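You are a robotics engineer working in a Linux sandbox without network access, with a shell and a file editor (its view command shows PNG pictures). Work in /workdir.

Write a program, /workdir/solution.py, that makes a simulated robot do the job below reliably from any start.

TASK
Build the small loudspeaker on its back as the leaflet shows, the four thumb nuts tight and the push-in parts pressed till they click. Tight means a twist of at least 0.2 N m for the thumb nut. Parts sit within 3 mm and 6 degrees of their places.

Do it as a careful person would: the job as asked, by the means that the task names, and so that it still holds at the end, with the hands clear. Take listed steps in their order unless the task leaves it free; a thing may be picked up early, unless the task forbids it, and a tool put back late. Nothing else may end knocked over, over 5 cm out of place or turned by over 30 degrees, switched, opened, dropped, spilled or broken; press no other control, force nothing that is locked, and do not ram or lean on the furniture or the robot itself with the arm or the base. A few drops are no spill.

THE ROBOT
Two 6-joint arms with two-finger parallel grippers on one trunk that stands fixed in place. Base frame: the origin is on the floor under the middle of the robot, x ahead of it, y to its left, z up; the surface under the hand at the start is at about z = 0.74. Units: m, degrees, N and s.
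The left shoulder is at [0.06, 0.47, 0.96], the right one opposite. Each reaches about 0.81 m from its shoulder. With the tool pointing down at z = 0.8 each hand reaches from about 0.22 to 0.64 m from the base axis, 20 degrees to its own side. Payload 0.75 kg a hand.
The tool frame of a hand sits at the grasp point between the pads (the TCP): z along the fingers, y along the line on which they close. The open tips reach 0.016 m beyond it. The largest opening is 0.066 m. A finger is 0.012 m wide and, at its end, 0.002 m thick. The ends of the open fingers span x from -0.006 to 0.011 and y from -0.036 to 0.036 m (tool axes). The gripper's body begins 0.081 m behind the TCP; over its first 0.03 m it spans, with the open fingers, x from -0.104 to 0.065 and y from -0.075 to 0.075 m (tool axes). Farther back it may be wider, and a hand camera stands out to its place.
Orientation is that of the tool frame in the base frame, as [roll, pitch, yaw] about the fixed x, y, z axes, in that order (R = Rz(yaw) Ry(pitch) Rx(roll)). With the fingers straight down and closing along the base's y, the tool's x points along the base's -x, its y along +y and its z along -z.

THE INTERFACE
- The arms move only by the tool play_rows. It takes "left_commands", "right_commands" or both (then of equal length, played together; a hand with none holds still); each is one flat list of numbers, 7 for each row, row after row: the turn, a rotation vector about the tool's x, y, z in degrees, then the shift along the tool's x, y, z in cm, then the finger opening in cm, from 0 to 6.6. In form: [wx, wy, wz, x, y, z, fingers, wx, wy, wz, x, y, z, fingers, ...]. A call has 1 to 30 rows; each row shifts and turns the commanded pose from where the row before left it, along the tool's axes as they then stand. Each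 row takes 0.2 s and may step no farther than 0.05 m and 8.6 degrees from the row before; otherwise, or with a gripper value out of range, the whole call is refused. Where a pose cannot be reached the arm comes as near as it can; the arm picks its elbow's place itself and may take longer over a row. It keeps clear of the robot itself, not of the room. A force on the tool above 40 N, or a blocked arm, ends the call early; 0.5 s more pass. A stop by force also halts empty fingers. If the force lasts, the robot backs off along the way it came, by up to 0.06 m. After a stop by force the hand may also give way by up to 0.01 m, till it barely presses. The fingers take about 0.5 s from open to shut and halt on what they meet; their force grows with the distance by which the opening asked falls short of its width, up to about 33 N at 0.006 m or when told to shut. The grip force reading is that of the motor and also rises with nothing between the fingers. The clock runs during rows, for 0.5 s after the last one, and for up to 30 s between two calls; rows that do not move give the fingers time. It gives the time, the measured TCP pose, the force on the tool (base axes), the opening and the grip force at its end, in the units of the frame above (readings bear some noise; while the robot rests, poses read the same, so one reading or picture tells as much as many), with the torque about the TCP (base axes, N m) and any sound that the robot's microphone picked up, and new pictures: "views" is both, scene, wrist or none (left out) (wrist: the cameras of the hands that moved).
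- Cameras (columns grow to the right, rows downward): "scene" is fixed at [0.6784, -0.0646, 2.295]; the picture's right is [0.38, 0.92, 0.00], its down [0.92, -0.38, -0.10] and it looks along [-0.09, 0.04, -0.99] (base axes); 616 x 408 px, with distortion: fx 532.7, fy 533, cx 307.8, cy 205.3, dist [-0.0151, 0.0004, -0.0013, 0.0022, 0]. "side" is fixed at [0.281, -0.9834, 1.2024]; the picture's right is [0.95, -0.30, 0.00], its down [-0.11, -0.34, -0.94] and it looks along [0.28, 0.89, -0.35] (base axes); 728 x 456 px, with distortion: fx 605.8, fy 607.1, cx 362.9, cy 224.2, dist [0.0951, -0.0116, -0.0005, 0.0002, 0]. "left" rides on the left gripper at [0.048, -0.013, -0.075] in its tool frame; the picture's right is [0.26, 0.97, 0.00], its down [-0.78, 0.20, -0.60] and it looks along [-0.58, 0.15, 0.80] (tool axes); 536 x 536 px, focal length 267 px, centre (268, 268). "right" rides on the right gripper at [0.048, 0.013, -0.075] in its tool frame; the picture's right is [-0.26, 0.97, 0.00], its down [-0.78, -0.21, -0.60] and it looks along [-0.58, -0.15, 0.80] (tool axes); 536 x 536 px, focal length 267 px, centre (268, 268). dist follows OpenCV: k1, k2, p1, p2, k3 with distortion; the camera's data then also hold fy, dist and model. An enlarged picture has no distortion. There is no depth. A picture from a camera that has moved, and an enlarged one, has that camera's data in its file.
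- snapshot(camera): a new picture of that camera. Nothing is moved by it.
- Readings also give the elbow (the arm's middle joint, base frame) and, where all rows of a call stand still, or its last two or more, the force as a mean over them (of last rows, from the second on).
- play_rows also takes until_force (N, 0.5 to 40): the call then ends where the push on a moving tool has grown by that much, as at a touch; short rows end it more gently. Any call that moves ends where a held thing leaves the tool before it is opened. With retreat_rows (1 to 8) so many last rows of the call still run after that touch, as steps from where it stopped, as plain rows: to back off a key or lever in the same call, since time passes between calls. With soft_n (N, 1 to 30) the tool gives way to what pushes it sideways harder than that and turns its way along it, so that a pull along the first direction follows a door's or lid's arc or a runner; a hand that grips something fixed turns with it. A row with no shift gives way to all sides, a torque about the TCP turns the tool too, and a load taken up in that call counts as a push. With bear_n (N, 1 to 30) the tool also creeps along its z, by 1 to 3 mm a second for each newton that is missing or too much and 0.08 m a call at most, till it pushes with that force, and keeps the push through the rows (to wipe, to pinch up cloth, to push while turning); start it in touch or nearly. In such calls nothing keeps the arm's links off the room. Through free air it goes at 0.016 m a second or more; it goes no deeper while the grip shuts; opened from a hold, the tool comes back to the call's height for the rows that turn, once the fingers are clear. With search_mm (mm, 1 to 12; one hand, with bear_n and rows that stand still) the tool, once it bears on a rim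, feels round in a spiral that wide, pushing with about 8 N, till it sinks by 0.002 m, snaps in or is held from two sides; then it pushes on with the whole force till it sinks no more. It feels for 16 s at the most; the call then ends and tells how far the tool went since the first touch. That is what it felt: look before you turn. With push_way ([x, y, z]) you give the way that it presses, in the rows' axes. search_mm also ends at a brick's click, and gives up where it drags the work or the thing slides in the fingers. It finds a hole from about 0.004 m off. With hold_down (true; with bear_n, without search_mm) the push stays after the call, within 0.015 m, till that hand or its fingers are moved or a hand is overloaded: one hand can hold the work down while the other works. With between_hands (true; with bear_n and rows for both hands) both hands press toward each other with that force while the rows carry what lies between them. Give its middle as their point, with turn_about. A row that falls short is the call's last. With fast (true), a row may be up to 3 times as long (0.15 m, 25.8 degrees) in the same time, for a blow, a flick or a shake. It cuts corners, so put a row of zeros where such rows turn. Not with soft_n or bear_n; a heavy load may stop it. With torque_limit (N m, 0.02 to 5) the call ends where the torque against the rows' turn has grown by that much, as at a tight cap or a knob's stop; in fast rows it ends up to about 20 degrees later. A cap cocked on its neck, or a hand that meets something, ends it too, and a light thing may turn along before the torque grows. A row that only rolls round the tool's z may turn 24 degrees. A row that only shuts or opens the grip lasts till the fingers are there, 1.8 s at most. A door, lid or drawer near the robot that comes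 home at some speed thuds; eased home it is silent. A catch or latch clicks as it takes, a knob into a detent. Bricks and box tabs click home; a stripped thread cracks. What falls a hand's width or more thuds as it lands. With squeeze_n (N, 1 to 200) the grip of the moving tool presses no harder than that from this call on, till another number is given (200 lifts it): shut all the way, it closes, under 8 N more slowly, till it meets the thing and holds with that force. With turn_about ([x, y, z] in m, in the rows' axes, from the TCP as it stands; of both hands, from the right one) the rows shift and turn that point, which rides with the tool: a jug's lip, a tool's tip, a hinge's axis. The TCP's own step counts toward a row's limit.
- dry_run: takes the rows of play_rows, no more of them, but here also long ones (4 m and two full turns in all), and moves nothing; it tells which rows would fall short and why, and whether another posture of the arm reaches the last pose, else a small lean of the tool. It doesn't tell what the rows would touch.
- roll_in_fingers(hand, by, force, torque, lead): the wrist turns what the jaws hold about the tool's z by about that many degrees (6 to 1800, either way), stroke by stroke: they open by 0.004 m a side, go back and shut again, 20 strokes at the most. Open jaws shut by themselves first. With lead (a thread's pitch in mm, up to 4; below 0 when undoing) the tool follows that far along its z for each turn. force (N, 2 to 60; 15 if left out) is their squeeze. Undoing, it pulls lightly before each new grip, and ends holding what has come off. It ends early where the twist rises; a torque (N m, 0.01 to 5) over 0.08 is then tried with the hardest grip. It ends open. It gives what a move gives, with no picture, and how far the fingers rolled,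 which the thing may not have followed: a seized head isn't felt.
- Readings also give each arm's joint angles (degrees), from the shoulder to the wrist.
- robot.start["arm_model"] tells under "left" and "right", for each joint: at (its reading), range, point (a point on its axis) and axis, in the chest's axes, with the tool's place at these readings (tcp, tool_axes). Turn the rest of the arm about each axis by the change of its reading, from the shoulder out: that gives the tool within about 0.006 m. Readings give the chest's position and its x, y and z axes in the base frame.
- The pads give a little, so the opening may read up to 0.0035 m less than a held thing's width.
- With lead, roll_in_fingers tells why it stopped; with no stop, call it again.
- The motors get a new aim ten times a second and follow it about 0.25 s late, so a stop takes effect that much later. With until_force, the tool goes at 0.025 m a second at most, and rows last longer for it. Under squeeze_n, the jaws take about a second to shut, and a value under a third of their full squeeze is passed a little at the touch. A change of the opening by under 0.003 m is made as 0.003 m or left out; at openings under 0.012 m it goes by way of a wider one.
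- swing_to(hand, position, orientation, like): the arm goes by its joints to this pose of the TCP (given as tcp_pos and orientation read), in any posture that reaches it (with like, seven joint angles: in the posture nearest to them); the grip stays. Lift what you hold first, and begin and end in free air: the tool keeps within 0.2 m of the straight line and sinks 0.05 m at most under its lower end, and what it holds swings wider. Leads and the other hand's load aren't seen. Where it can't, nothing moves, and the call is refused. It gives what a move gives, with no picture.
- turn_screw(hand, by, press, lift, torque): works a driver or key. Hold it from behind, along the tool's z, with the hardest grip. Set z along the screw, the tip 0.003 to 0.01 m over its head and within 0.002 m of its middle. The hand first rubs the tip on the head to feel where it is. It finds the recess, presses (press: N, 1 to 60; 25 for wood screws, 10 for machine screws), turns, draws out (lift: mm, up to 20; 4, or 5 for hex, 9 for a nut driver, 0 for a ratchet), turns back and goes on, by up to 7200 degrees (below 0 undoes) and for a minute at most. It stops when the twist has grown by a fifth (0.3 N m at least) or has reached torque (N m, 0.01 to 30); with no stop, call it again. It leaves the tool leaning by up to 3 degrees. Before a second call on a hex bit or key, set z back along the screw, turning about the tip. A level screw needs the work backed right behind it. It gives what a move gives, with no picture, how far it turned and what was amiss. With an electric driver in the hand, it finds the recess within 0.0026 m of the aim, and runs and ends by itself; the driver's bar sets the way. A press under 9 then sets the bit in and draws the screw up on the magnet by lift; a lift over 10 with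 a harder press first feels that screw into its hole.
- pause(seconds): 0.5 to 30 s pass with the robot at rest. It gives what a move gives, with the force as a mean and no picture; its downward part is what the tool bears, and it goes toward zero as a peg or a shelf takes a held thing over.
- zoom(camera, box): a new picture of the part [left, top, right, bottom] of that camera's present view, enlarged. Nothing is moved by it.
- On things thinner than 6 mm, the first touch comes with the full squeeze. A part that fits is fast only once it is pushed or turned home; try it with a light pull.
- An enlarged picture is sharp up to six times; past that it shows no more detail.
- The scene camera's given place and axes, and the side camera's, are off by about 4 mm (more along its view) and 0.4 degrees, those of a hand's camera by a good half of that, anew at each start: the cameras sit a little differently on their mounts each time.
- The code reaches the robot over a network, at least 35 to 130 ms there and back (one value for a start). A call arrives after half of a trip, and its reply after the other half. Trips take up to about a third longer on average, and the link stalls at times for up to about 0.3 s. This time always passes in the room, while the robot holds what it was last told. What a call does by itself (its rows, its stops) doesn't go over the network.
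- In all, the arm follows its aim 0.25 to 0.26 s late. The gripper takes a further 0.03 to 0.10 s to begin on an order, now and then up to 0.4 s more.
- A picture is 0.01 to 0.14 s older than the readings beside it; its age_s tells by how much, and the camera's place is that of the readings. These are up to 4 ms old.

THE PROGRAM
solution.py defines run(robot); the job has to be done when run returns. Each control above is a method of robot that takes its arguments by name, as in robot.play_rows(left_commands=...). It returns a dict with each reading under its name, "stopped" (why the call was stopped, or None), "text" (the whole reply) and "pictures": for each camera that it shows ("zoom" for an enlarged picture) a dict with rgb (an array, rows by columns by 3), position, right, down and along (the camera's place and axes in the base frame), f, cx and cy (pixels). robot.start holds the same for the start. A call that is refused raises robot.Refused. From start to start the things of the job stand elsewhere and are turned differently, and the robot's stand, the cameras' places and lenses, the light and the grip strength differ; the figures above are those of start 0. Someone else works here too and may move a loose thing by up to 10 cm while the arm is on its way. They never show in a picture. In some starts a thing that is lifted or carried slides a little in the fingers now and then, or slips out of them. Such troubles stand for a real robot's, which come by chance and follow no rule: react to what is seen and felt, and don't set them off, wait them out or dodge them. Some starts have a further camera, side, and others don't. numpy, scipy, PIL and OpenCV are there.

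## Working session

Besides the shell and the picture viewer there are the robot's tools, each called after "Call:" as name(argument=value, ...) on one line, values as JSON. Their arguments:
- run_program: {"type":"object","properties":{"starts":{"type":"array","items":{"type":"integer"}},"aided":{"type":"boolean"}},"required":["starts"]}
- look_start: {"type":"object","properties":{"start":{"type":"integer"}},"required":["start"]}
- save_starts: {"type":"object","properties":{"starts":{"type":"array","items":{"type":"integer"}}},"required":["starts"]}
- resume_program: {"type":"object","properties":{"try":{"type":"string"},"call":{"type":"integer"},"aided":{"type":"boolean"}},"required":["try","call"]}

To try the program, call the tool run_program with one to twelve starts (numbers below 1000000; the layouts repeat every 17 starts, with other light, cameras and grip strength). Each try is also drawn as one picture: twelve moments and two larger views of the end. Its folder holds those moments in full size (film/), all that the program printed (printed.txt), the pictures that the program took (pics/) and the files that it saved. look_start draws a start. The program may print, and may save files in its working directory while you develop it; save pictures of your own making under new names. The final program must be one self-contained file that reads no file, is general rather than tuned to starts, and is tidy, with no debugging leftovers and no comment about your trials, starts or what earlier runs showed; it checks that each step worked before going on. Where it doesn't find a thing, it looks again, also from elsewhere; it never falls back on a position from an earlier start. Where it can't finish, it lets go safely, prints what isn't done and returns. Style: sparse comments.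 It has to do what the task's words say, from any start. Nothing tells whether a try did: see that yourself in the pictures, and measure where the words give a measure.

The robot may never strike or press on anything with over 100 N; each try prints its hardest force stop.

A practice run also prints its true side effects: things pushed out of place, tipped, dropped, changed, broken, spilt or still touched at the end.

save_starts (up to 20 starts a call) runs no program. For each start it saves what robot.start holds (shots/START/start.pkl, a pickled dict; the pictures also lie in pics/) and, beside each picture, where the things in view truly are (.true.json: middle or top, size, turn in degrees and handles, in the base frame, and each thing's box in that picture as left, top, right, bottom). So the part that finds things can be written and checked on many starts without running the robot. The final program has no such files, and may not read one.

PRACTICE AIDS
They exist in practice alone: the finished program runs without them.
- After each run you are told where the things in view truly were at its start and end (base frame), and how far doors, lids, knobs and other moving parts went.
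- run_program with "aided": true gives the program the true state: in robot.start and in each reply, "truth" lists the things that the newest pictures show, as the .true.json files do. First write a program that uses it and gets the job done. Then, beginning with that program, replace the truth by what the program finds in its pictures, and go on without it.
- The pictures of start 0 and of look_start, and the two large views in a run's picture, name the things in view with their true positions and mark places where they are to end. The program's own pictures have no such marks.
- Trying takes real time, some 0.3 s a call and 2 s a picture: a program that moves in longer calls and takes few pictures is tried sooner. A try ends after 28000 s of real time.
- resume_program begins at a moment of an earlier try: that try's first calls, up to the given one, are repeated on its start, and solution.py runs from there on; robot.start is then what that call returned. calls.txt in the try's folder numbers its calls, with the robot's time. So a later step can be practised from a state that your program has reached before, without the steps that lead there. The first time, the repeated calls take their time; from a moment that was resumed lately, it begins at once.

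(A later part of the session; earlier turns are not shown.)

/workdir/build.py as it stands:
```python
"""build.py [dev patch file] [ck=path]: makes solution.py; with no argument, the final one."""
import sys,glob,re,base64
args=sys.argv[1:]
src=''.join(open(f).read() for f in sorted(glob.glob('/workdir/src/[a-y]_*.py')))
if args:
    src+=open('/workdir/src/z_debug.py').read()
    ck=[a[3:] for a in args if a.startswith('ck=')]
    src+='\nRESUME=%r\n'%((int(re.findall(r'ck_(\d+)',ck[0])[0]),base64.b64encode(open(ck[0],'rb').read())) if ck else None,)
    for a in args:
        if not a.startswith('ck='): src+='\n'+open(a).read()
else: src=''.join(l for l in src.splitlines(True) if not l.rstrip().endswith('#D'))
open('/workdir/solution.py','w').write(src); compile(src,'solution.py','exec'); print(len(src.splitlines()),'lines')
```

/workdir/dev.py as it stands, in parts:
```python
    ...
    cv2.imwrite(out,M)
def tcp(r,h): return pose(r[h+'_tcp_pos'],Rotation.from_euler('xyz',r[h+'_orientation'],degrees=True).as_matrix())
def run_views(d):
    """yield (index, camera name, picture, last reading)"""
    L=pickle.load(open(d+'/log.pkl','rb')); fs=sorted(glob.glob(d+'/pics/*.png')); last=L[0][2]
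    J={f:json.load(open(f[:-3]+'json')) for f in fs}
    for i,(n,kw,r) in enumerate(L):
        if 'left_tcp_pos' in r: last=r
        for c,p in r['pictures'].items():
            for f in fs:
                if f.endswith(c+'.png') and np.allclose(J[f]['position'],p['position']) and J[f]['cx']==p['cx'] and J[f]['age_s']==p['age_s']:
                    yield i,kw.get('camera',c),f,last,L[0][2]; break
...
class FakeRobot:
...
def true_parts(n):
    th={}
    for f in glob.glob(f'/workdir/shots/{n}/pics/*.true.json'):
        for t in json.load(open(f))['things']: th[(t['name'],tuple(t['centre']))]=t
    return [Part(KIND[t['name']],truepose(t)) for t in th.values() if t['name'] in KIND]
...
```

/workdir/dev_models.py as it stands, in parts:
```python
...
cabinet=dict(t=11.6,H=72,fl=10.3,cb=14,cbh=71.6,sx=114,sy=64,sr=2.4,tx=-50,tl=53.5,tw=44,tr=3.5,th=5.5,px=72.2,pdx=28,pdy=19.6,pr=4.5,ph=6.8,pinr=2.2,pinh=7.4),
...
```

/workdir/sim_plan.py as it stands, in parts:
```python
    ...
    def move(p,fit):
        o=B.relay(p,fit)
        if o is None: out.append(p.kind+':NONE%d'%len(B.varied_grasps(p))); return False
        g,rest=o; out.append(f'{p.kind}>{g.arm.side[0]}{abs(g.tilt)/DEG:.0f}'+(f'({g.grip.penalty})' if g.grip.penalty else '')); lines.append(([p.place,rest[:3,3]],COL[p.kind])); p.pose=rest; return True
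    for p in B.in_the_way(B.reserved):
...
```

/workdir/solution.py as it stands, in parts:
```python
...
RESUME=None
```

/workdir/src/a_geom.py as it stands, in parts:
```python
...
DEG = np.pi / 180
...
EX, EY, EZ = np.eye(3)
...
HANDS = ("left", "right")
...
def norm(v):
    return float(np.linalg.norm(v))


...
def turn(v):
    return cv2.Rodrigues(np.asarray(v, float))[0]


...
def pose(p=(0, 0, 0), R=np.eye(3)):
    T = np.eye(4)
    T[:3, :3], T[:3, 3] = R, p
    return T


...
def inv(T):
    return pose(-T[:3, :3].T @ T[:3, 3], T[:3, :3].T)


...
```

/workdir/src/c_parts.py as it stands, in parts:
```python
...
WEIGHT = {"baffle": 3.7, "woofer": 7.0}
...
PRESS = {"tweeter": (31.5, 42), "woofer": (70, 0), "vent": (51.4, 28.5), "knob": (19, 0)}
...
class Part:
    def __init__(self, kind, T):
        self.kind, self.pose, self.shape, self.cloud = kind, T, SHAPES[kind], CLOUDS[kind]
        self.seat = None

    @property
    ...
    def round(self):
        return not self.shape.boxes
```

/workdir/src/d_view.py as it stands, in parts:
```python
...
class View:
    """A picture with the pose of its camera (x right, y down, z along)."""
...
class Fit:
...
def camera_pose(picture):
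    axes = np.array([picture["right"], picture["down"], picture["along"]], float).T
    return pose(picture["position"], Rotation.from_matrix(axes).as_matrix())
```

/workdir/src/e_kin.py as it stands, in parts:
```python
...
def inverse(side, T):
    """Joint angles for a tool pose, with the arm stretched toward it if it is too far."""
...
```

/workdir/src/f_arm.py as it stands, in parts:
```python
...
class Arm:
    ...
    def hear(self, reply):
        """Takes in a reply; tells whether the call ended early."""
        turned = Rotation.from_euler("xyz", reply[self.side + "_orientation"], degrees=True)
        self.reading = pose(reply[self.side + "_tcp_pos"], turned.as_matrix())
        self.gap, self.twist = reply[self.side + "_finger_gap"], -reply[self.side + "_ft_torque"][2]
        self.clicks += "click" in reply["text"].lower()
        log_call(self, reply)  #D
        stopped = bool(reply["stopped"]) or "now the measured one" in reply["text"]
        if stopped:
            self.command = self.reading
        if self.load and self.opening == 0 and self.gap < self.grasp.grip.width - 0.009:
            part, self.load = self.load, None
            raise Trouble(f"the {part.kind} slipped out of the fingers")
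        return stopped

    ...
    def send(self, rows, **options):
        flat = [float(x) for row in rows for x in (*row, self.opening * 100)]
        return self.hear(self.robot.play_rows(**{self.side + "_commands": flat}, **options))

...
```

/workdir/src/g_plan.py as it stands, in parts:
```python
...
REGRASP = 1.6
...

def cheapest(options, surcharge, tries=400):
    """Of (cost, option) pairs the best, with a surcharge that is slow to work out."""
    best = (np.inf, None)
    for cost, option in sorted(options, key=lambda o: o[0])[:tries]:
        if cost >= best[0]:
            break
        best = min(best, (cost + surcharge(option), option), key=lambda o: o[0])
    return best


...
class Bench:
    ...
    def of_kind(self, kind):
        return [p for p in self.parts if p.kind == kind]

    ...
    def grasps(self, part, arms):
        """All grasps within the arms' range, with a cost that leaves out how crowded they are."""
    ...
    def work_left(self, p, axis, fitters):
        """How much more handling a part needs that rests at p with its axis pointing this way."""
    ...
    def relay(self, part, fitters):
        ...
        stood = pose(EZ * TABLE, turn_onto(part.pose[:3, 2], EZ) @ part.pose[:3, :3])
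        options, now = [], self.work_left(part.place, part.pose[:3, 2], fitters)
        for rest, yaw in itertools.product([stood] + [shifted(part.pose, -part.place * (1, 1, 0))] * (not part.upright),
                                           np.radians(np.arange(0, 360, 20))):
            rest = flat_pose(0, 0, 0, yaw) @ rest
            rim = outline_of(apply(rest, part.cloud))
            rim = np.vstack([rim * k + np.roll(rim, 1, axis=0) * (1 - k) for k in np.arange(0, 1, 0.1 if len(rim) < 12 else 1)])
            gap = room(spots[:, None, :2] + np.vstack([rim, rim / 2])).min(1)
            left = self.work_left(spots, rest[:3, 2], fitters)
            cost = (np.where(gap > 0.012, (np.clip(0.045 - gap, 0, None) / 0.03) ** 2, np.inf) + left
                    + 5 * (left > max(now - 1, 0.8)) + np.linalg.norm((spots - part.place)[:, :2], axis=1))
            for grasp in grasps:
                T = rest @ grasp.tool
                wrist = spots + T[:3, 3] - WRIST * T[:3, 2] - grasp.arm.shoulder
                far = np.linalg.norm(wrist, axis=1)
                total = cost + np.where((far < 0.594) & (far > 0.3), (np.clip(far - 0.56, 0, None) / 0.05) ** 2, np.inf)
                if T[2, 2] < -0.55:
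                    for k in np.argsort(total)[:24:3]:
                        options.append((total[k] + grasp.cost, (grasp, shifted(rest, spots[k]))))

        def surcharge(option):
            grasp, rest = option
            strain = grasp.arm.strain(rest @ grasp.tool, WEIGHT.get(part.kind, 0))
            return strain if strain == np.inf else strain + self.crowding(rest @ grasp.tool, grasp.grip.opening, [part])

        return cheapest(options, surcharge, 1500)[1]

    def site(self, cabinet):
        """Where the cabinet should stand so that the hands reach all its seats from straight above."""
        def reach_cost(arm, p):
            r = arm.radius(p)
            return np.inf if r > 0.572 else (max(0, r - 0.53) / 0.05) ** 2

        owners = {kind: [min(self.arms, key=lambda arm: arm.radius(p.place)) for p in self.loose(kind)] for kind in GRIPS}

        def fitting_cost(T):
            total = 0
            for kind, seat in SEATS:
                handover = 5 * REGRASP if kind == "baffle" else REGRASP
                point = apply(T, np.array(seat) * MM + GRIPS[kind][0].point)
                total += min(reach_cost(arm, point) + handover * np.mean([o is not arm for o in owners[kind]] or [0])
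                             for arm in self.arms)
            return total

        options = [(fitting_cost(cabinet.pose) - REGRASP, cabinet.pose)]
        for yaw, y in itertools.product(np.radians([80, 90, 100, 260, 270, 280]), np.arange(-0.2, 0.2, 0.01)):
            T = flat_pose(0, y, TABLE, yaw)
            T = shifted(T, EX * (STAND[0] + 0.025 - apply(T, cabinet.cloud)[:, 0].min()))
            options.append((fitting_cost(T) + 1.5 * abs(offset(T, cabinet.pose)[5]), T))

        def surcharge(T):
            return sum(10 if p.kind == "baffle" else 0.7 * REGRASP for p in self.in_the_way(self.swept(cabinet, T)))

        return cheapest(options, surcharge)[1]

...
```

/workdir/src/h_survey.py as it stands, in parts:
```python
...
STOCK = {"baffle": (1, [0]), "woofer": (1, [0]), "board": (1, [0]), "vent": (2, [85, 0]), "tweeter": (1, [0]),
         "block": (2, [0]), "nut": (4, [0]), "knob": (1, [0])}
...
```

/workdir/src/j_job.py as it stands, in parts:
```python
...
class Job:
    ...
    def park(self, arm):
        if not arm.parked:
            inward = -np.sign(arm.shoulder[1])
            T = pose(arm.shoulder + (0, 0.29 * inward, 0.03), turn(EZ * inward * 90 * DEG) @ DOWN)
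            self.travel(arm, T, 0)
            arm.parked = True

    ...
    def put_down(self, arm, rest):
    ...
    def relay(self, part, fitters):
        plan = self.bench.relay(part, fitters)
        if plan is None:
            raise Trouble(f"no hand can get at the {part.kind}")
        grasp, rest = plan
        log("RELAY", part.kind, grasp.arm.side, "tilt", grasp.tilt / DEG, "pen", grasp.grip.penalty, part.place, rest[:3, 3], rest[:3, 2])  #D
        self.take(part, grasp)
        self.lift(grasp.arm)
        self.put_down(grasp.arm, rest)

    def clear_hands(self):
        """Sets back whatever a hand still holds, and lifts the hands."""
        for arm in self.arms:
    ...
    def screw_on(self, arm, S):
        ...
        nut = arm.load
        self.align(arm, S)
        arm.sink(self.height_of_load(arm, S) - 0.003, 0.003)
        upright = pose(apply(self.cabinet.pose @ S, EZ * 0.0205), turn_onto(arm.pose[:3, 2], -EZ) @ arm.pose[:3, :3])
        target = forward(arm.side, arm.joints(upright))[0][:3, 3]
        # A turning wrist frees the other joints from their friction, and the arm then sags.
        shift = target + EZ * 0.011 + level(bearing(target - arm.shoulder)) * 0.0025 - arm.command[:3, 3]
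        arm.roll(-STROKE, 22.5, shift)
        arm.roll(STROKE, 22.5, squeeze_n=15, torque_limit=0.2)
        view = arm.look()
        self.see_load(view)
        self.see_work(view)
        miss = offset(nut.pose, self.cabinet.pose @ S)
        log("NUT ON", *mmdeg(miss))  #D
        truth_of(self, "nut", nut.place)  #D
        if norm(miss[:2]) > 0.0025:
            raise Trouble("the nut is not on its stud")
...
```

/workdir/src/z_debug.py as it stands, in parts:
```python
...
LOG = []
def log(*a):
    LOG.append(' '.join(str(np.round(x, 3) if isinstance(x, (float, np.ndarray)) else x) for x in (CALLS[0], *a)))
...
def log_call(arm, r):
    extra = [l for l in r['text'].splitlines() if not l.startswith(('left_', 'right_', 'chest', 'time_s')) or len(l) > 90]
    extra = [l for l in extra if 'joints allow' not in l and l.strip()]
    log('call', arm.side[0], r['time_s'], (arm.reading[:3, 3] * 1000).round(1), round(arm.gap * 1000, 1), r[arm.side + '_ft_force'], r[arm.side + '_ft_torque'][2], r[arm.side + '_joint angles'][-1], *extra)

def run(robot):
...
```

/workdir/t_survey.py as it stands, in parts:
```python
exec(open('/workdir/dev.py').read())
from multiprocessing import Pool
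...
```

```bash
cd /workdir && python3 - <<'EOF'
s=open('src/g_plan.py').read()
s=s.replace('''        def surcharge(option):
            grasp, rest = option
            strain = grasp.arm.strain(rest @ grasp.tool, WEIGHT.get(part.kind, 0))
            return strain if strain == np.inf else strain + self.crowding(rest @ grasp.tool, grasp.grip.opening, [part])

        return cheapest(options, surcharge, 1500)[1]
''','''        def next_grasp(rest):
            moved = Part(part.kind, rest)
            if moved.upright:
                last = self.work_left(moved.place, EZ, fitters) < REGRASP
                useful = [g for g in self.grasps(moved, fitters if last else self.arms) if g.grip.penalty == last * g.tilt == 0]
            else:
                useful = [g for g in self.grasps(moved, self.arms) if g.tool[2, 2] < -0.55]
            crowding = cheapest([(g.cost, g) for g in useful],
                                lambda g: self.crowding(rest @ g.taking, g.grip.opening, [part]), 12)[0]
            return min(3, 0.3 * crowding)

        def surcharge(option):
            grasp, rest = option
            cost = grasp.arm.strain(rest @ grasp.tool, WEIGHT.get(part.kind, 0))
            if cost < np.inf:
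                cost += self.crowding(rest @ grasp.tool, grasp.grip.opening, [part])
            if cost < np.inf:
                key = rest.round(3).tobytes()
                onward[key] = onward[key] if key in onward else next_grasp(rest)
                cost += onward[key]
            return cost

        onward = {}
        return cheapest(options, surcharge, 1500, 0.35)[1]
''')
s=s.replace('''def cheapest(options, surcharge, tries=400):
    """Of (cost, option) pairs the best, with a surcharge that is slow to work out."""''','''def cheapest(options, surcharge, tries=400, slack=0.0):
    """Of (cost, option) pairs the best, or one within slack of it, with a surcharge that is slow to work out."""''')
s=s.replace("        if cost >= best[0]:\n","        if cost + slack >= best[0]:\n")
s=s.replace('''            left = self.work_left(spots, rest[:3, 2], fitters)
''','''            left = self.work_left(spots, rest[:3, 2], fitters)
            tried = sum(np.linalg.norm((spots - p)[:, :2], axis=1) < 0.04 for p in part.visited)
''')
s=s.replace("+ 5 * (left > max(now - 1, 0.8)) +","+ 5 * (left > max(now - 1, 0.8)) + tried +")
s=s.replace("np.radians([80, 90, 100, 260, 270, 280])","np.radians([90, 270])")
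open('src/g_plan.py','w').write(s)
s=open('src/c_parts.py').read()
s=s.replace("        self.seat = None\n","        self.seat, self.visited = None, []\n")
open('src/c_parts.py','w').write(s)
s=open('src/j_job.py').read()
s=s.replace('''        self.put_down(grasp.arm, rest)

    def clear''','''        self.put_down(grasp.arm, rest)
        part.visited.append(part.place)

    def clear''')
open('src/j_job.py','w').write(s)
s=open('sim_plan.py').read()
s=s.replace("p.pose=rest; return True","p.pose=rest; p.visited.append(p.place); return True")
open('sim_plan.py','w').write(s)
EOF
(python3 sim_plan.py 0 1 2 3 4 5 6 7 > /tmp/a.txt &  python3 sim_plan.py 8 9 10 11 12 13 14 15 16 > /tmp/b.txt; wait); cat /tmp/a.txt /tmp/b.txt
```

```text
0 [0.3  0.05] -90 turn 95 nut>r0 nut>r0 tweeter>l0 haul:r11 board>l35(0.7) BOl BLl block>l20(0.1) BLl baffle>r20(1) BAr nut>r41 NUl NUr nut>r35 NUl NUr TWl WOl vent>l35 VEl vent>l28 vent>l35 VEl KNr 12 s
1 [0.3  0.02] 90 turn -96 woofer>l0 knob>l0 haul:r11 board>l41 BOl block>r41 BLr block>r41 BLr baffle>r28(2.2) BAr NUr nut>r41 NUl NUr nut>r41 NUl TWl WOl vent>l35 VEl vent>l35 VEl KNl 10 s
2 [0.3  0.06] -90 turn -1 nut>l0 nut>r10 haul:l11 board>l41 BOl BLl BLl baffle>r28 BAr NUl NUr nut>r41 NUl NUr TWl WOl vent>l35 VEl vent>l0 vent>l35 VEl knob>l41 KNl 10 s
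3 [0.3  0.05] -90 turn 87 nut>r0 nut>r0 haul:l11 BOl BLl BLl BAr nut>r41 NUl NUr nut>l41 NUl NUr TWl WOl vent>l20(2) vent>l35 VEl vent>l47(1.5) vent>l35 VEl KNr 10 s
4 [0.3  0.06] -90 turn -3 board>l0 vent>l0 vent>l35 knob>r10 haul:r11 BOl BLl BLl BAr nut>r41 NUl NUr nut>r41 NUl NUr tweeter>l41 TWl WOl VEl vent>l35 VEl KNr 10 s
5 [0.3  0.02] -90 turn -87 nut>l0 nut>r0 vent>l35 haul:l11 BOl BLl BLl baffle>r20 BAr NUl NUr nut>r35 NUl NUr TWl WOl VEl vent>l35(1.5) VEl KNr 10 s
6 [0.3  0.04] -90 turn -88 board>l0 haul:l11 BOl BLl BLl baffle>r35 BAr nut>r41 NUl NUr nut>r41 NUl NUr TWl WOl vent>l35 VEl vent>l35 VEl KNr 8 s
7 [0.3  0.03] -90 turn 101 nut>r0 vent>l0 haul:r11 board>l35 BOl BLl BLl BAr nut>r41 NUl NUr nut>r35 NUl NUr TWl WOl vent>l0 vent>l35 VEl vent>l20 vent>l35 VEl knob>r28 KNr 10 s
8 [0.3  0.05] -90 turn -92 block>l0 nut>r0 haul:l11 BOl BLl BLl BAr nut>r35 NUl NUr nut>r41 NUl nut missing TWl WOl vent>l35 VEl vent>l35 VEl knob>r35 KNr 8 s
9 [0.3  0.03] 90 turn 5 block>l10(0.1) haul:r11 BOl BLl BLl baffle>r28 BAr NUr nut>r41 NUl NUr nut>r35 NUl TWl woofer>l41 WOl vent>l0(2) vent>l35 VEl vent>l35 vent>l35 VEl knob>r41 KNl 13 s
10 [0.3  0.03] 90 turn -5 nut>l0 knob>l0 haul:l11 BOl BLl block>l28 BLl BAr NUr NUl NUr nut missing tweeter>l41 TWl WOl vent>l0 vent>l35 VEl vent>l35 VEl KNl 7 s
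11 [0.3  0.05] -90 turn -39 haul:l11 board>l41 BOl BLl block>l28 BLl baffle>r35 BAr nut>r41 NUl NUr nut>r41 NUl nut>r35 NUr tweeter>l20 TWl WOl vent>l35 VEl vent>l0 vent>l35 VEl KNr 10 s
12 [0.3  0.05] -90 turn 42 haul:r11 BOl BLl BLl BAr nut>r41 NUl NUr nut>r41 NUl nut>r28 NUr TWl woofer>l20 WOl vent>l35 VEl vent>l41 VEl knob>r41 KNr 8 s
13 [0.3  0.06] -90 turn 4 haul:l11 board>r41(0.7) BOr BLl BLl baffle>r20 BAr nut>l41 NUl NUr nut>r35 NUl NUr tweeter>l10 TWl woofer>l20 WOl vent>l35 VEl vent>l35 VEl KNl 8 s
14 [0.3  0.05] -90 turn -2 nut>r0 knob>r10 haul:r11 BOl BLl BLl BAr nut>r41 NUl NUr nut>r35 NUl NUr tweeter>l20 TWl WOl vent>l35 VEl vent>l28(2) vent>l35 VEl KNr 9 s
15 [0.3  0.05] -90 turn -79 woofer>l0 tweeter>l20 haul:l11 BOl BLl block>l20 BLl baffle>r20(2) BAr nut>r41 NUl NUr nut>r41 NUl NUr TWl WOl vent>l0 vent>l35 VEl vent>l28(2) vent>l35 VEl KNr 9 s
16 [0.3  0.05] -90 turn -89 nut>r0 nut>l0 woofer>l0 tweeter>l0 haul:l11 board>l28 BOl block>l10 BLl block>l35(0.1) BLl BAr NUl NUr nut>r35 NUl NUr TWl WOl vent>l0 vent>l35 VEl vent>l0 vent>l35 VEl KNr 11 s
```

```bash
cd /workdir && cat > smoke.py <<'EOF'
"""smoke.py layout...: runs the job against a perfect kinematic robot with stubbed vision, to catch plain bugs"""
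exec(open('/workdir/dev.py').read())
os.makedirs('/tmp/smoke',exist_ok=True); os.chdir('/tmp/smoke'); RESUME=None
checkpoint=lambda *a:None
class Fake:
    Refused=type('Refused',(Exception,),{})
    def __init__(s,n):
        s.start=FakeRobot(n).start; s.T={h:tcp(s.start,h) for h in HANDS}; s.gap={h:.066 for h in HANDS}; s.t=0; s.n=0; s.job=None; s.twist=0; s.rolled=0
        s.mount={h:inv(s.T[h])@camera_pose(s.start['pictures'][h]) for h in HANDS}; s.truth=None
    def reply(s,text='',**kw):
        r=dict(stopped=None,text=text,time_s=round(s.t,1),pictures={}); s.n+=1
        for h in HANDS: r.update({h+'_tcp_pos':s.T[h][:3,3].tolist(),h+'_orientation':Rotation.from_matrix(s.T[h][:3,:3]).as_euler('xyz',degrees=True).tolist(),h+'_finger_gap':s.gap[h],h+'_ft_force':[0,0,0],h+'_ft_torque':[0,0,s.twist],h+'_joint angles':[0]*7})
        return {**r,**kw}
    def play_rows(s,**kw):
        h='left' if 'left_commands' in kw else 'right'; rows=np.reshape(kw[h+'_commands'],(-1,7)); assert 1<=len(rows)<=30,len(rows); text=''; s.twist=0
        for r in rows:
            assert norm(r[3:6])<=5.001 and (norm(r[:3])<=8.6 or (norm(r[:2])==0 and norm(r[3:6])==0 and abs(r[2])<=24)),r
            s.T[h]=s.T[h]@pose(r[3:6]/100,turn(r[:3]*DEG)); s.t+=.2
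            s.gap[h]=r[6]/100 if r[6]>0 else s.width
            if 'torque_limit' in kw:
                s.rolled+=r[2]
                if s.rolled>2100: text='now the measured one'; s.twist=.35; s.rolled*=kw['torque_limit']<.25; break
        if kw.get('bear_n',0)>20: text='click'
        s.t+=.6; return s.reply(text)
    def swing_to(s,hand,position,orientation,like):
        T=pose(position,Rotation.from_euler('xyz',orientation,degrees=True).as_matrix()); s.t+=1+np.abs(inverse(hand,T)-inverse(hand,s.T[hand])).max()/1.0; s.T[hand]=T; return s.reply()
    def snapshot(s,camera):
        C=s.T[camera]@s.mount[camera]; s.t+=.1; s.pics+=1
        return s.reply(pictures={camera:dict(rgb=np.zeros((536,536,3)),f=267,cx=268,cy=268,position=C[:3,3],right=C[:3,0],down=C[:3,1],along=C[:3,2])})
View.find=lambda self,shape,prior,cov,others=(),least=.6: Fit(prior,np.eye(6),.9,100)
def survey(self,kinds=STOCK):
    for arm in self.arms: self.park(arm)
    if self.cabinet is None:
        self.bench.parts=true_parts(N); self.cabinet=self.anchor=self.bench.of_kind('cabinet')[0]; self.calibration.work=self.cabinet.pose
Job.survey=survey
take0=Job.take
def take(self,part,grasp): R.width=grasp.grip.width; take0(self,part,grasp)
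Job.take=take
for N in map(int,sys.argv[1:]):
    R=Fake(N); R.pics=0; LOG.clear(); run(R); print(N,'time',round(R.t),'calls',R.n,'pics',R.pics); print('\n'.join([l for l in LOG if 'TROUBLE' in l or 'Traceback' in l][:3]))
EOF
python3 smoke.py 0 9
```

```text
troubles 2 cpu 15
0 time 851 calls 598 pics 135
336 TROUBLE the nut is not on its stud ['Traceback (most recent call last):', '  File "<string>", line 424, in persist', '  File "<string>", line 410, in install']
394 TROUBLE the nut is not on its stud ['Traceback (most recent call last):', '  File "<string>", line 424, in persist', '  File "<string>", line 410, in install']
troubles 1 cpu 18
9 time 818 calls 561 pics 126
907 TROUBLE the nut is not on its stud ['Traceback (most recent call last):', '  File "<string>", line 424, in persist', '  File "<string>", line 410, in install']
```

```bash
cd /workdir && python3 build.py x0.py
```

```text
1737 lines
```

Call:
run_program(starts=[35,36,37,38,39,40,41,43,44,45], aided=true)

```text
start 35: the program ran to its end; ended at 437 s after 334 calls; force stops 1, the hardest at 42 N; side effects: none; picture: runs/021_start35/film.png
truly, at the start (base frame, m): speaker cabinet middle [0.416, -0.154, 0.785], turned -174.0 degrees; damping block middle [0.647, -0.074, 0.752], turned -49.0 degrees; damping block middle [0.563, 0.009, 0.752], turned -76.0 degrees; speaker baffle middle [0.765, -0.413, 0.763], turned 154.0 degrees; crossover board middle [0.662, 0.113, 0.752], turned 125.0 degrees; thumb nut middle [0.59, -0.542, 0.747], turned 21.0 degrees; thumb nut middle [0.437, -0.358, 0.747], turned -43.0 degrees; thumb nut middle [0.399, -0.308, 0.747], turned 98.0 degrees; thumb nut middle [0.314, -0.357, 0.747], turned 64.0 degrees; woofer middle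 [0.362, 0.126, 0.775], turned -42.0 degrees; tweeter middle [0.526, 0.15, 0.756], turned -110.0 degrees; bass vent middle [0.505, 0.489, 0.755], turned -136.0 degrees; bass vent middle [0.5, 0.239, 0.755], turned 34.0 degrees; level knob middle [0.403, 0.015, 0.749], turned 5.0 degrees
truly, at the end (base frame, m): speaker cabinet middle [0.292, 0.019, 0.785], turned 89.0 degrees; damping block middle [0.647, -0.074, 0.752], turned -49.0 degrees; damping block middle [0.565, 0.008, 0.752], turned -75.0 degrees; speaker baffle middle [0.765, -0.413, 0.763], turned 154.0 degrees; crossover board middle [0.294, 0.09, 0.77], turned 89.0 degrees; thumb nut middle [0.59, -0.542, 0.747], turned 21.0 degrees; thumb nut middle [0.437, -0.358, 0.747], turned -43.0 degrees; thumb nut middle [0.399, -0.308, 0.747], turned 98.0 degrees; thumb nut middle [0.314, -0.357, 0.747], turned 64.0 degrees; woofer middle [0.375, 0.26, 0.775], turned -41.0 degrees; tweeter middle [0.526, 0.15, 0.756], turned -110.0 degrees; bass vent middle [0.505, 0.489, 0.755], turned -136.0 degrees; bass vent middle [0.5, 0.239, 0.755], turned 34.0 degrees; level knob middle [0.442, 0.176, 0.749], turned 83.0 degrees
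Not done (it found no way there; nothing moved): block, block, baffle, nut, nut, nut, nut, tweeter, woofer, vent, vent, knob
troubles 5 cpu 79

start 36: the program ran to its end; ended at 651 s after 487 calls; force stops 3, the hardest at 55 N; side effects: none; picture: runs/021_start36/film.png
truly, at the start (base frame, m): speaker cabinet middle [0.553, 0.13, 0.785], turned -89.0 degrees; damping block middle [0.643, 0.482, 0.752], turned 80.0 degrees; damping block middle [0.552, 0.481, 0.752], turned -90.0 degrees; speaker baffle middle [0.685, -0.295, 0.765], turned 152.0 degrees; crossover board middle [0.762, 0.532, 0.752], turned 159.0 degrees; thumb nut middle [0.405, 0.064, 0.747], turned 64.0 degrees; thumb nut middle [0.407, -0.102, 0.747], turned 131.0 degrees; thumb nut middle [0.515, -0.053, 0.747], turned -22.0 degrees; thumb nut middle [0.372, -0.218, 0.747], turned -135.0 degrees; woofer middle [0.635, 0.373, 0.775], turned 174.0 degrees; tweeter middle [0.521, 0.338, 0.756], turned 14.0 degrees; bass vent middle [0.47, 0.493, 0.755], turned 139.0 degrees; bass vent middle [0.427, 0.368, 0.755], turned 5.0 degrees; level knob middle [0.685, 0.154, 0.749], turned 3.0 degrees; baffle rest middle [0.651, -0.196, 0.747], turned -97.0 degrees
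truly, at the end (base frame, m): speaker cabinet middle [0.31, 0.056, 0.785], turned -95.0 degrees; damping block middle [0.339, 0.102, 0.762], turned -95.0 degrees; damping block middle [0.291, 0.107, 0.762], turned -95.0 degrees; speaker baffle middle [0.31, 0.055, 0.824], turned -95.0 degrees; crossover board middle [0.302, -0.015, 0.774], turned -100.0 degrees; thumb nut middle [0.256, 0.176, 0.837], turned 90.0 degrees; thumb nut middle [0.455, 0.069, 0.747], turned 127.0 degrees; thumb nut middle [0.581, -0.096, 0.747], turned -41.0 degrees; thumb nut middle [0.372, -0.218, 0.747], turned -135.0 degrees; woofer middle [0.635, 0.373, 0.775], turned 174.0 degrees; tweeter middle [0.521, 0.338, 0.756], turned 14.0 degrees; bass vent middle [0.47, 0.493, 0.755], turned 139.0 degrees; bass vent middle [0.427, 0.368, 0.755], turned 5.0 degrees; level knob middle [0.685, 0.154, 0.749], turned 3.0 degrees
Not done (the left arm was stopped): nut, nut, nut, nut, tweeter, woofer, vent, vent, knob
troubles 7 cpu 128

start 37: the program ran to its end; ended at 528 s after 392 calls; force stops 4, the hardest at 52 N; side effects: none; picture: runs/021_start37/film.png
truly, at the start (base frame, m): speaker cabinet middle [0.443, 0.127, 0.785], turned -177.0 degrees; damping block middle [0.487, 0.468, 0.752], turned -151.0 degrees; damping block middle [0.585, 0.517, 0.752], turned -174.0 degrees; speaker baffle middle [0.569, -0.345, 0.759], turned 41.0 degrees; crossover board middle [0.477, 0.32, 0.752], turned -50.0 degrees; thumb nut middle [0.528, -0.056, 0.747], turned 76.0 degrees; thumb nut middle [0.327, -0.007, 0.747], turned -90.0 degrees; thumb nut middle [0.432, -0.035, 0.747], turned -172.0 degrees; thumb nut middle [0.52, -0.15, 0.747], turned 167.0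 degrees; woofer middle [0.335, 0.403, 0.775], turned 75.0 degrees; tweeter middle [0.612, 0.432, 0.756], turned 19.0 degrees; bass vent middle [0.705, 0.545, 0.755], turned -81.0 degrees; bass vent middle [0.774, 0.46, 0.755], turned 138.0 degrees; level knob middle [0.345, -0.133, 0.749], turned 71.0 degrees
truly, at the end (base frame, m): speaker cabinet middle [0.304, 0.064, 0.785], turned -95.0 degrees; damping block middle [0.285, 0.116, 0.762], turned -96.0 degrees; damping block middle [0.333, 0.113, 0.762], turned 84.0 degrees; speaker baffle middle [0.305, 0.065, 0.824], turned -96.0 degrees; crossover board middle [0.297, -0.007, 0.77], turned -96.0 degrees; thumb nut middle [0.466, 0.166, 0.747], turned -20.0 degrees; thumb nut middle [0.251, 0.184, 0.837], turned 26.0 degrees; thumb nut middle [0.444, -0.14, 0.747], turned -164.0 degrees; thumb nut middle [0.52, -0.15, 0.747], turned 167.0 degrees; woofer middle [0.335, 0.403, 0.775], turned 75.0 degrees; tweeter middle [0.612, 0.432, 0.756], turned 19.0 degrees; bass vent middle [0.705, 0.545, 0.755], turned -81.0 degrees; bass vent middle [0.774, 0.46, 0.755], turned 138.0 degrees; level knob middle [0.345, -0.133, 0.749], turned 71.0 degrees
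Not done (the left arm was stopped): nut, nut, nut, nut, tweeter, woofer, vent, vent, knob
troubles 6 cpu 98

start 38: the program ran to its end; ended at 589 s after 423 calls; force stops 0; side effects: none; picture: runs/021_start38/film.png
truly, at the start (base frame, m): speaker cabinet middle [0.565, -0.08, 0.785], turned -87.0 degrees; damping block middle [0.463, 0.235, 0.752], turned 83.0 degrees; damping block middle [0.619, 0.351, 0.752], turned -48.0 degrees; speaker baffle middle [0.609, -0.576, 0.752], turned 146.0 degrees; crossover board middle [0.494, 0.147, 0.752], turned -154.0 degrees; thumb nut middle [0.46, -0.264, 0.747], turned -83.0 degrees; thumb nut middle [0.38, -0.185, 0.747], turned 78.0 degrees; thumb nut middle [0.581, -0.259, 0.747], turned 27.0 degrees; thumb nut middle [0.47, -0.327, 0.747], turned 32.0 degrees; woofer middle [0.466, 0.479, 0.775], turned 28.0 degrees; tweeter middle [0.748, 0.288, 0.756], turned 0.0 degrees; bass vent middle [0.356, 0.032, 0.755], turned 175.0 degrees; bass vent middle [0.338, 0.172, 0.755], turned 40.0 degrees; level knob middle [0.44, -0.023, 0.749], turned 58.0 degrees
truly, at the end (base frame, m): speaker cabinet middle [0.322, 0.032, 0.785], turned -100.0 degrees; damping block middle [0.306, 0.085, 0.762], turned 81.0 degrees; damping block middle [0.353, 0.077, 0.765], turned 81.0 degrees; speaker baffle middle [0.323, 0.033, 0.824], turned -100.0 degrees; crossover board middle [0.31, -0.039, 0.77], turned -100.0 degrees; thumb nut middle [0.46, -0.264, 0.747], turned -83.0 degrees; thumb nut middle [0.277, 0.155, 0.831], turned 3.0 degrees; thumb nut middle [0.581, -0.259, 0.747], turned 27.0 degrees; thumb nut middle [0.47, -0.327, 0.747], turned 32.0 degrees; woofer middle [0.466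, 0.479, 0.775], turned 28.0 degrees; tweeter middle [0.748, 0.288, 0.756], turned 0.0 degrees; bass vent middle [0.367, 0.283, 0.755], turned 154.0 degrees; bass vent middle [0.445, 0.333, 0.765], turned -124.0 degrees; level knob middle [0.303, -0.199, 0.749], turned 59.0 degrees
Not done (the cabinet is not to be seen): nut, nut, nut, nut, tweeter, woofer, vent, vent, knob
troubles 6 cpu 96

start 39: the program ran to its end; ended at 646 s after 509 calls; force stops 3, the hardest at 54 N; side effects: none; picture: runs/021_start39/film.png
truly, at the start (base frame, m): speaker cabinet middle [0.559, 0.089, 0.785], turned -3.0 degrees; damping block middle [0.61, 0.443, 0.752], turned 150.0 degrees; damping block middle [0.435, 0.443, 0.752], turned 100.0 degrees; speaker baffle middle [0.638, -0.397, 0.763], turned -7.0 degrees; crossover board middle [0.557, 0.237, 0.752], turned -38.0 degrees; thumb nut middle [0.336, 0.078, 0.747], turned 91.0 degrees; thumb nut middle [0.314, -0.307, 0.747], turned -79.0 degrees; thumb nut middle [0.287, -0.074, 0.747], turned 151.0 degrees; thumb nut middle [0.332, -0.232, 0.747], turned -95.0 degrees; woofer middle [0.415, 0.27, 0.775], turned 36.0 degrees; tweeter middle [0.529, 0.518, 0.756], turned -62.0 degrees; bass vent middle [0.632, 0.325, 0.755], turned -13.0 degrees; bass vent middle [0.361, 0.152, 0.755], turned 73.0 degrees; level knob middle [0.526, -0.212, 0.749], turned -49.0 degrees
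truly, at the end (base frame, m): speaker cabinet middle [0.296, 0.066, 0.785], turned -94.0 degrees; damping block middle [0.324, 0.114, 0.762], turned 87.0 degrees; damping block middle [0.276, 0.117, 0.762], turned 87.0 degrees; speaker baffle middle [0.296, 0.065, 0.824], turned -94.0 degrees; crossover board middle [0.292, -0.006, 0.769], turned -95.0 degrees; thumb nut middle [0.24, 0.184, 0.837], turned 80.0 degrees; thumb nut middle [0.314, -0.307, 0.747], turned -79.0 degrees; thumb nut middle [0.451, 0.076, 0.747], turned 52.0 degrees; thumb nut middle [0.332, -0.232, 0.747], turned -95.0 degrees; woofer middle [0.415, 0.27, 0.775], turned 36.0 degrees; tweeter middle [0.529, 0.518, 0.756], turned -62.0 degrees; bass vent middle [0.632, 0.325, 0.755], turned -13.0 degrees; bass vent middle [0.503, 0.339, 0.765], turned 71.0 degrees; level knob middle [0.526, -0.212, 0.749], turned -49.0 degrees
Not done (the left arm was stopped): nut, nut, nut, nut, tweeter, woofer, vent, vent, knob
troubles 8 cpu 117

start 40: the program ran to its end; ended at 649 s after 486 calls; force stops 2, the hardest at 49 N; side effects: none; picture: runs/021_start40/film.png
truly, at the start (base frame, m): speaker cabinet middle [0.5, -0.014, 0.785], turned -2.0 degrees; damping block middle [0.397, 0.242, 0.752], turned 48.0 degrees; damping block middle [0.345, 0.473, 0.752], turned 117.0 degrees; speaker baffle middle [0.706, -0.427, 0.762], turned -43.0 degrees; crossover board middle [0.287, 0.114, 0.752], turned 8.0 degrees; thumb nut middle [0.492, -0.178, 0.747], turned 50.0 degrees; thumb nut middle [0.312, -0.208, 0.747], turned -142.0 degrees; thumb nut middle [0.645, -0.157, 0.747], turned -9.0 degrees; woofer middle [0.518, 0.187, 0.775], turned -79.0 degrees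; tweeter middle [0.621, 0.497, 0.756], turned -84.0 degrees; bass vent middle [0.611, 0.326, 0.755], turned 65.0 degrees; bass vent middle [0.544, 0.434, 0.755], turned -125.0 degrees; level knob middle [0.559, -0.178, 0.749], turned 74.0 degrees
truly, at the end (base frame, m): speaker cabinet middle [0.312, 0.053, 0.785], turned -96.0 degrees; damping block middle [0.293, 0.105, 0.762], turned 84.0 degrees; damping block middle [0.342, 0.099, 0.765], turned -96.0 degrees; speaker baffle middle [0.313, 0.053, 0.824], turned -97.0 degrees; crossover board middle [0.304, -0.019, 0.77], turned -96.0 degrees; thumb nut middle [0.406, 0.256, 0.747], turned 53.0 degrees; thumb nut middle [0.262, 0.173, 0.837], turned 109.0 degrees; thumb nut middle [0.645, -0.157, 0.747], turned -9.0 degrees; thumb nut middle [0.639, -0.356, 0.747], turned 93.0 degrees; woofer middle [0.518, 0.187, 0.775], turned -79.0 degrees; tweeter middle [0.621, 0.497, 0.756], turned -84.0 degrees; bass vent middle [0.611, 0.326, 0.755], turned 65.0 degrees; bass vent middle [0.544, 0.434, 0.755], turned -125.0 degrees; level knob middle [0.559, -0.178, 0.749], turned 74.0 degrees
Not done (the left arm was stopped): nut, nut, nut, nut, tweeter, woofer, vent, vent, knob
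troubles 7 cpu 112

start 41: the program ran to its end; ended at 643 s after 517 calls; force stops 1, the hardest at 45 N; side effects: none; picture: runs/021_start41/film.png
truly, at the start (base frame, m): speaker cabinet middle [0.55, 0.016, 0.785], turned 169.0 degrees; damping block middle [0.596, 0.488, 0.752], turned 62.0 degrees; damping block middle [0.383, 0.215, 0.752], turned -12.0 degrees; speaker baffle middle [0.519, -0.472, 0.766], turned -17.0 degrees; crossover board middle [0.642, 0.186, 0.752], turned -132.0 degrees; thumb nut middle [0.517, -0.2, 0.747], turned -91.0 degrees; thumb nut middle [0.322, -0.081, 0.747], turned -80.0 degrees; thumb nut middle [0.428, -0.155, 0.747], turned 35.0 degrees; woofer middle [0.411, 0.402, 0.775], turned -21.0 degrees; tweeter middle [0.569, 0.298, 0.756], turned 84.0 degrees; bass vent middle [0.665, 0.355, 0.755], turned 165.0 degrees; bass vent middle [0.347, 0.146, 0.755], turned -174.0 degrees; level knob middle [0.648, -0.137, 0.749], turned -5.0 degrees
truly, at the end (base frame, m): speaker cabinet middle [0.339, 0.049, 0.785], turned -107.0 degrees; damping block middle [0.377, 0.089, 0.765], turned -107.0 degrees; damping block middle [0.33, 0.103, 0.762], turned 73.0 degrees; speaker baffle middle [0.34, 0.049, 0.824], turned -107.0 degrees; crossover board middle [0.318, -0.02, 0.77], turned -107.0 degrees; thumb nut middle [0.517, -0.2, 0.747], turned -91.0 degrees; thumb nut middle [0.311, 0.177, 0.837], turned 16.0 degrees; thumb nut middle [0.499, 0.213, 0.747], turned 112.0 degrees; thumb nut middle [0.528, -0.475, 0.747], turned 102.0 degrees; woofer middle [0.411, 0.402, 0.775], turned -21.0 degrees; tweeter middle [0.569, 0.298, 0.756], turned 84.0 degrees; bass vent middle [0.665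, 0.355, 0.755], turned 165.0 degrees; bass vent middle [0.29, 0.268, 0.755], turned 146.0 degrees; level knob middle [0.648, -0.137, 0.749], turned -5.0 degrees
Not done (the left arm was stopped): nut, nut, nut, nut, tweeter, woofer, vent, vent, knob
troubles 5 cpu 103

start 43: the program ran to its end; ended at 392 s after 302 calls; force stops 1, the hardest at 42 N; side effects: none; picture: runs/021_start43/film.png
truly, at the start (base frame, m): speaker cabinet middle [0.399, -0.079, 0.785], turned 85.0 degrees; damping block middle [0.394, 0.107, 0.752], turned -69.0 degrees; damping block middle [0.519, 0.455, 0.752], turned 46.0 degrees; speaker baffle middle [0.695, -0.46, 0.765], turned 69.0 degrees; crossover board middle [0.571, 0.258, 0.752], turned -22.0 degrees; thumb nut middle [0.555, -0.074, 0.747], turned 54.0 degrees; thumb nut middle [0.513, -0.283, 0.747], turned 57.0 degrees; thumb nut middle [0.357, -0.319, 0.747], turned 135.0 degrees; thumb nut middle [0.382, -0.488, 0.747], turned 175.0 degrees; woofer middle [0.606, 0.043, 0.775], turned -156.0 degrees; tweeter middle [0.64, 0.46, 0.756], turned 1.0 degrees; bass vent middle [0.734, 0.394, 0.755], turned 175.0 degrees; bass vent middle [0.313, 0.211, 0.755], turned 2.0 degrees; level knob middle [0.614, -0.103, 0.749], turned 90.0 degrees
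truly, at the end (base frame, m): speaker cabinet middle [0.304, 0.039, 0.785], turned 93.0 degrees; damping block middle [0.282, -0.011, 0.765], turned 92.0 degrees; damping block middle [0.328, -0.009, 0.765], turned -87.0 degrees; speaker baffle middle [0.492, 0.026, 0.778], turned -86.0 degrees; crossover board middle [0.3, 0.11, 0.77], turned 93.0 degrees; thumb nut middle [0.555, -0.074, 0.747], turned 54.0 degrees; thumb nut middle [0.519, -0.284, 0.747], turned 68.0 degrees; thumb nut middle [0.358, -0.319, 0.747], turned 135.0 degrees; thumb nut middle [0.382, -0.488, 0.747], turned 175.0 degrees; woofer middle [0.611, 0.045, 0.775], turned -162.0 degrees; tweeter middle [0.64, 0.46, 0.756], turned 1.0 degrees; bass vent middle [0.734, 0.394, 0.755], turned 175.0 degrees; bass vent middle [0.313, 0.217, 0.755], turned 81.0 degrees; level knob middle [0.614, -0.103, 0.749], turned 90.0 degrees
Not done (the baffle is not where it was): baffle, nut, nut, nut, nut, tweeter, woofer, vent, vent, knob
troubles 4 cpu 81

start 44: the program ran to its end; ended at 429 s after 339 calls; force stops 4, the hardest at 46 N; side effects: monitor nut3 is still touched; picture: runs/021_start44/film.png
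truly, at the start (base frame, m): speaker cabinet middle [0.518, 0.027, 0.785], turned 95.0 degrees; damping block middle [0.716, 0.369, 0.752], turned -81.0 degrees; damping block middle [0.618, 0.476, 0.752], turned -47.0 degrees; speaker baffle middle [0.579, -0.381, 0.764], turned 121.0 degrees; crossover board middle [0.459, 0.317, 0.752], turned -128.0 degrees; thumb nut middle [0.382, 0.071, 0.747], turned -38.0 degrees; thumb nut middle [0.484, -0.171, 0.747], turned -74.0 degrees; thumb nut middle [0.379, -0.297, 0.747], turned 16.0 degrees; woofer middle [0.336, 0.266, 0.775], turned -81.0 degrees; tweeter middle [0.774, 0.449, 0.756], turned 91.0 degrees; bass vent middle [0.589, 0.287, 0.755], turned -112.0 degrees; bass vent middle [0.482, 0.414, 0.755], turned -2.0 degrees; level knob middle [0.318, -0.01, 0.749], turned 163.0 degrees
truly, at the end (base frame, m): speaker cabinet middle [0.284, 0.029, 0.785], turned 82.0 degrees; damping block middle [0.252, -0.018, 0.762], turned -98.0 degrees; damping block middle [0.3, -0.025, 0.762], turned 81.0 degrees; speaker baffle middle [0.284, 0.029, 0.824], turned 82.0 degrees; crossover board middle [0.294, 0.101, 0.77], turned 82.0 degrees; thumb nut middle [0.515, 0.245, 0.747], turned -37.0 degrees; thumb nut middle [0.484, -0.171, 0.747], turned -74.0 degrees; thumb nut middle [0.331, -0.093, 0.837], turned 32.0 degrees; thumb nut middle [0.472, -0.304, 0.748], turned 95.0 degrees; woofer middle [0.336, 0.266, 0.775], turned -81.0 degrees; tweeter middle [0.774, 0.449, 0.756], turned 91.0 degrees; bass vent middle [0.589, 0.287, 0.755], turned -112.0 degrees; bass vent middle [0.482, 0.414, 0.755], turned -2.0 degrees; level knob middle [0.44, 0.231, 0.749], turned 164.0 degrees; baffle rest middle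 [0.644, -0.258, 0.747], turned -88.0 degrees
Not done (the right arm was stopped): nut, nut, nut, nut, tweeter, woofer, vent, vent, knob
^^^^^^^^^^
  File "solution.py", line 687, in sink
    self.play((shifted(self.command, -EZ * depth), step))
    ~~~~~~~~~^^^^^^^^^^^^^^^^^^^^^^^^^^^^^^^^^^^^^^^^^^^^
  File "solution.py", line 635, in play
    raise Stopped(f"the {self.side} arm was stopped")
sol.Stopped: the right arm was stopped

troubles 4 cpu 65

start 45: the program ran to its end; ended at 310 s after 236 calls; force stops 4, the hardest at 40 N; side effects: none; picture: runs/021_start45/film.png
truly, at the start (base frame, m): speaker cabinet middle [0.431, 0.052, 0.785], turned -51.0 degrees; damping block middle [0.467, 0.467, 0.752], turned 46.0 degrees; damping block middle [0.718, 0.386, 0.752], turned 71.0 degrees; speaker baffle middle [0.729, -0.354, 0.763], turned 111.0 degrees; crossover board middle [0.648, 0.135, 0.752], turned 93.0 degrees; thumb nut middle [0.514, -0.296, 0.747], turned 173.0 degrees; thumb nut middle [0.423, -0.217, 0.747], turned 143.0 degrees; thumb nut middle [0.448, -0.152, 0.747], turned -60.0 degrees; thumb nut middle [0.637, -0.094, 0.747], turned 120.0 degrees; woofer middle [0.538, 0.314, 0.775], turned -108.0 degrees; tweeter middle [0.691, 0.463, 0.756], turned -170.0 degrees; bass vent middle [0.319, 0.299, 0.755], turned -55.0 degrees; bass vent middle [0.38, 0.39, 0.755], turned -140.0 degrees; level knob middle [0.527, -0.179, 0.749], turned -157.0 degrees; baffle rest middle [0.646, -0.271, 0.747], turned -86.0 degrees
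truly, at the end (base frame, m): speaker cabinet middle [0.3, 0.051, 0.785], turned -90.0 degrees; damping block middle [0.277, 0.102, 0.762], turned 89.0 degrees; damping block middle [0.325, 0.102, 0.762], turned -90.0 degrees; speaker baffle middle [0.734, -0.353, 0.762], turned 118.0 degrees; crossover board middle [0.3, -0.021, 0.77], turned -91.0 degrees; thumb nut middle [0.514, -0.296, 0.747], turned 173.0 degrees; thumb nut middle [0.423, -0.217, 0.747], turned 143.0 degrees; thumb nut middle [0.448, -0.152, 0.747], turned -60.0 degrees; thumb nut middle [0.637, -0.094, 0.747], turned 120.0 degrees; woofer middle [0.538, 0.314, 0.775], turned -108.0 degrees; tweeter middle [0.687, 0.465, 0.756], turned -172.0 degrees; bass vent middle [0.319, 0.299, 0.755], turned -55.0 degrees; bass vent middle [0.38, 0.39, 0.755], turned -140.0 degrees; level knob middle [0.527, -0.179, 0.749], turned -157.0 degrees
Not done (the right arm was stopped): baffle, nut, nut, nut, nut, tweeter, woofer, vent, vent, knob
troubles 5 cpu 58
```

```bash
cd /workdir && cat > tr.sh <<'EOF'
#!/bin/bash
# tr.sh runprefix: the steps and troubles of each start
for d in runs/$1*; do echo "== $d"; grep -h "TROUBLE\|SLID\|NOT SEEN\|NO CLICK\|SEARCHED\|TOP PRESS" $d/log.txt | sed "s/\['.*line [0-9]*, in \([a-z_]*\).*line [0-9]*, in \([a-z_]*\).*/(\1 \2)/" | cut -c1-110 | tr '\n' ';'; echo; done
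EOF
chmod +x tr.sh; ./tr.sh 021
```

```text
== runs/021_start35
52 TROUBLE the left arm was stopped (sink play);224 TROUBLE it found no way there; nothing moved (call _answer);256 TROUBLE it found no way there; nothing moved (call _answer);288 TROUBLE it found no way there; nothing moved (call _answer);322 TROUBLE it found no way there; nothing moved (call _answer);
== runs/021_start36
48 TROUBLE the nut is not where it was (relay take);92 TROUBLE the cabinet is not where it was (move_cabinet view_work);133 TROUBLE it found no way there; nothing moved (call _answer);204 SEARCHED board 2.913;319 SEARCHED baffle -0.001;349 TROUBLE the nut slipped out of the fingers (send hear);404 TROUBLE the left arm was stopped (descend play);441 TROUBLE the left arm was stopped (descend play);477 TROUBLE the left arm was stopped (descend play);
== runs/021_start37
84 TROUBLE the cabinet is not where it was (move_cabinet view_work);151 TROUBLE the block is not where it was (install take);179 SLID;296 TROUBLE the nut slipped out of the fingers (send hear);346 TROUBLE the left arm was stopped (descend play);351 TROUBLE the left arm was stopped (sink play);383 TROUBLE the left arm was stopped (descend play);
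== runs/021_start38
194 SLID;221 TROUBLE the baffle slipped out of the fingers (send hear);258 SEARCHED baffle 13.928;261 TROUBLE the baffle does not go down into its place (install lay_in);393 TROUBLE the nut did not come tight (install screw_on);405 TROUBLE the cabinet is not to be seen (persist survey);414 TROUBLE the cabinet is not to be seen (persist survey);423 TROUBLE the cabinet is not to be seen (persist survey);
== runs/021_start39
108 TROUBLE the cabinet is not where it was (move_cabinet view_work);160 SEARCHED board -1.755;201 TROUBLE the block is not where it was (install take);257 TROUBLE it found no way there; nothing moved (call _answer);288 TROUBLE it found no way there; nothing moved (call _answer);352 SEARCHED baffle 1.172;375 TROUBLE the nut is not on its stud (install screw_on);414 TROUBLE the nut slipped out of the fingers (send hear);463 TROUBLE the left arm was stopped (descend play);495 SLID;498 TROUBLE the left arm was stopped (descend play);
== runs/021_start40
70 TROUBLE the cabinet is not where it was (move_cabinet view_work);175 SLID;205 TROUBLE the baffle is not where it was (install take);246 SEARCHED baffle 9.976;249 TROUBLE the baffle does not go down into its place (install lay_in);339 TROUBLE the nut is not on its stud (install screw_on);374 TROUBLE the nut slipped out of the fingers (send hear);441 TROUBLE the left arm was stopped (descend play);477 TROUBLE the left arm was stopped (descend play);
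== runs/021_start41
86 TROUBLE the cabinet is not where it was (move_cabinet view_work);190 SLID;324 TROUBLE the nut could not be brought within reach (persist install);354 TROUBLE the nut slipped out of the fingers (send hear);457 TROUBLE the nut could not be brought within reach (persist install);504 SLID;507 TROUBLE the left arm was stopped (descend play);
== runs/021_start43
184 LOAD NOT SEEN;185 TROUBLE the baffle slipped out of the fingers (send hear);212 TROUBLE the right arm was stopped (sink play);272 TROUBLE the baffle is not where it was (relay take);298 TROUBLE the baffle is not where it was (relay take);
== runs/021_start44
269 TROUBLE the nut slipped out of the fingers (send hear);290 SLID;295 TROUBLE the right arm was stopped (descend play);300 TROUBLE the right arm was stopped (sink play);334 TROUBLE the right arm was stopped (descend play);
== runs/021_start45
53 TROUBLE the cabinet is not where it was (move_cabinet view_work);198 SLID;220 LOAD NOT SEEN;221 TROUBLE the right arm was stopped (rise play);224 TROUBLE the right arm was stopped (rise play);225 TROUBLE the right arm was stopped (rise play);226 TROUBLE the right arm was stopped (rise play);
```

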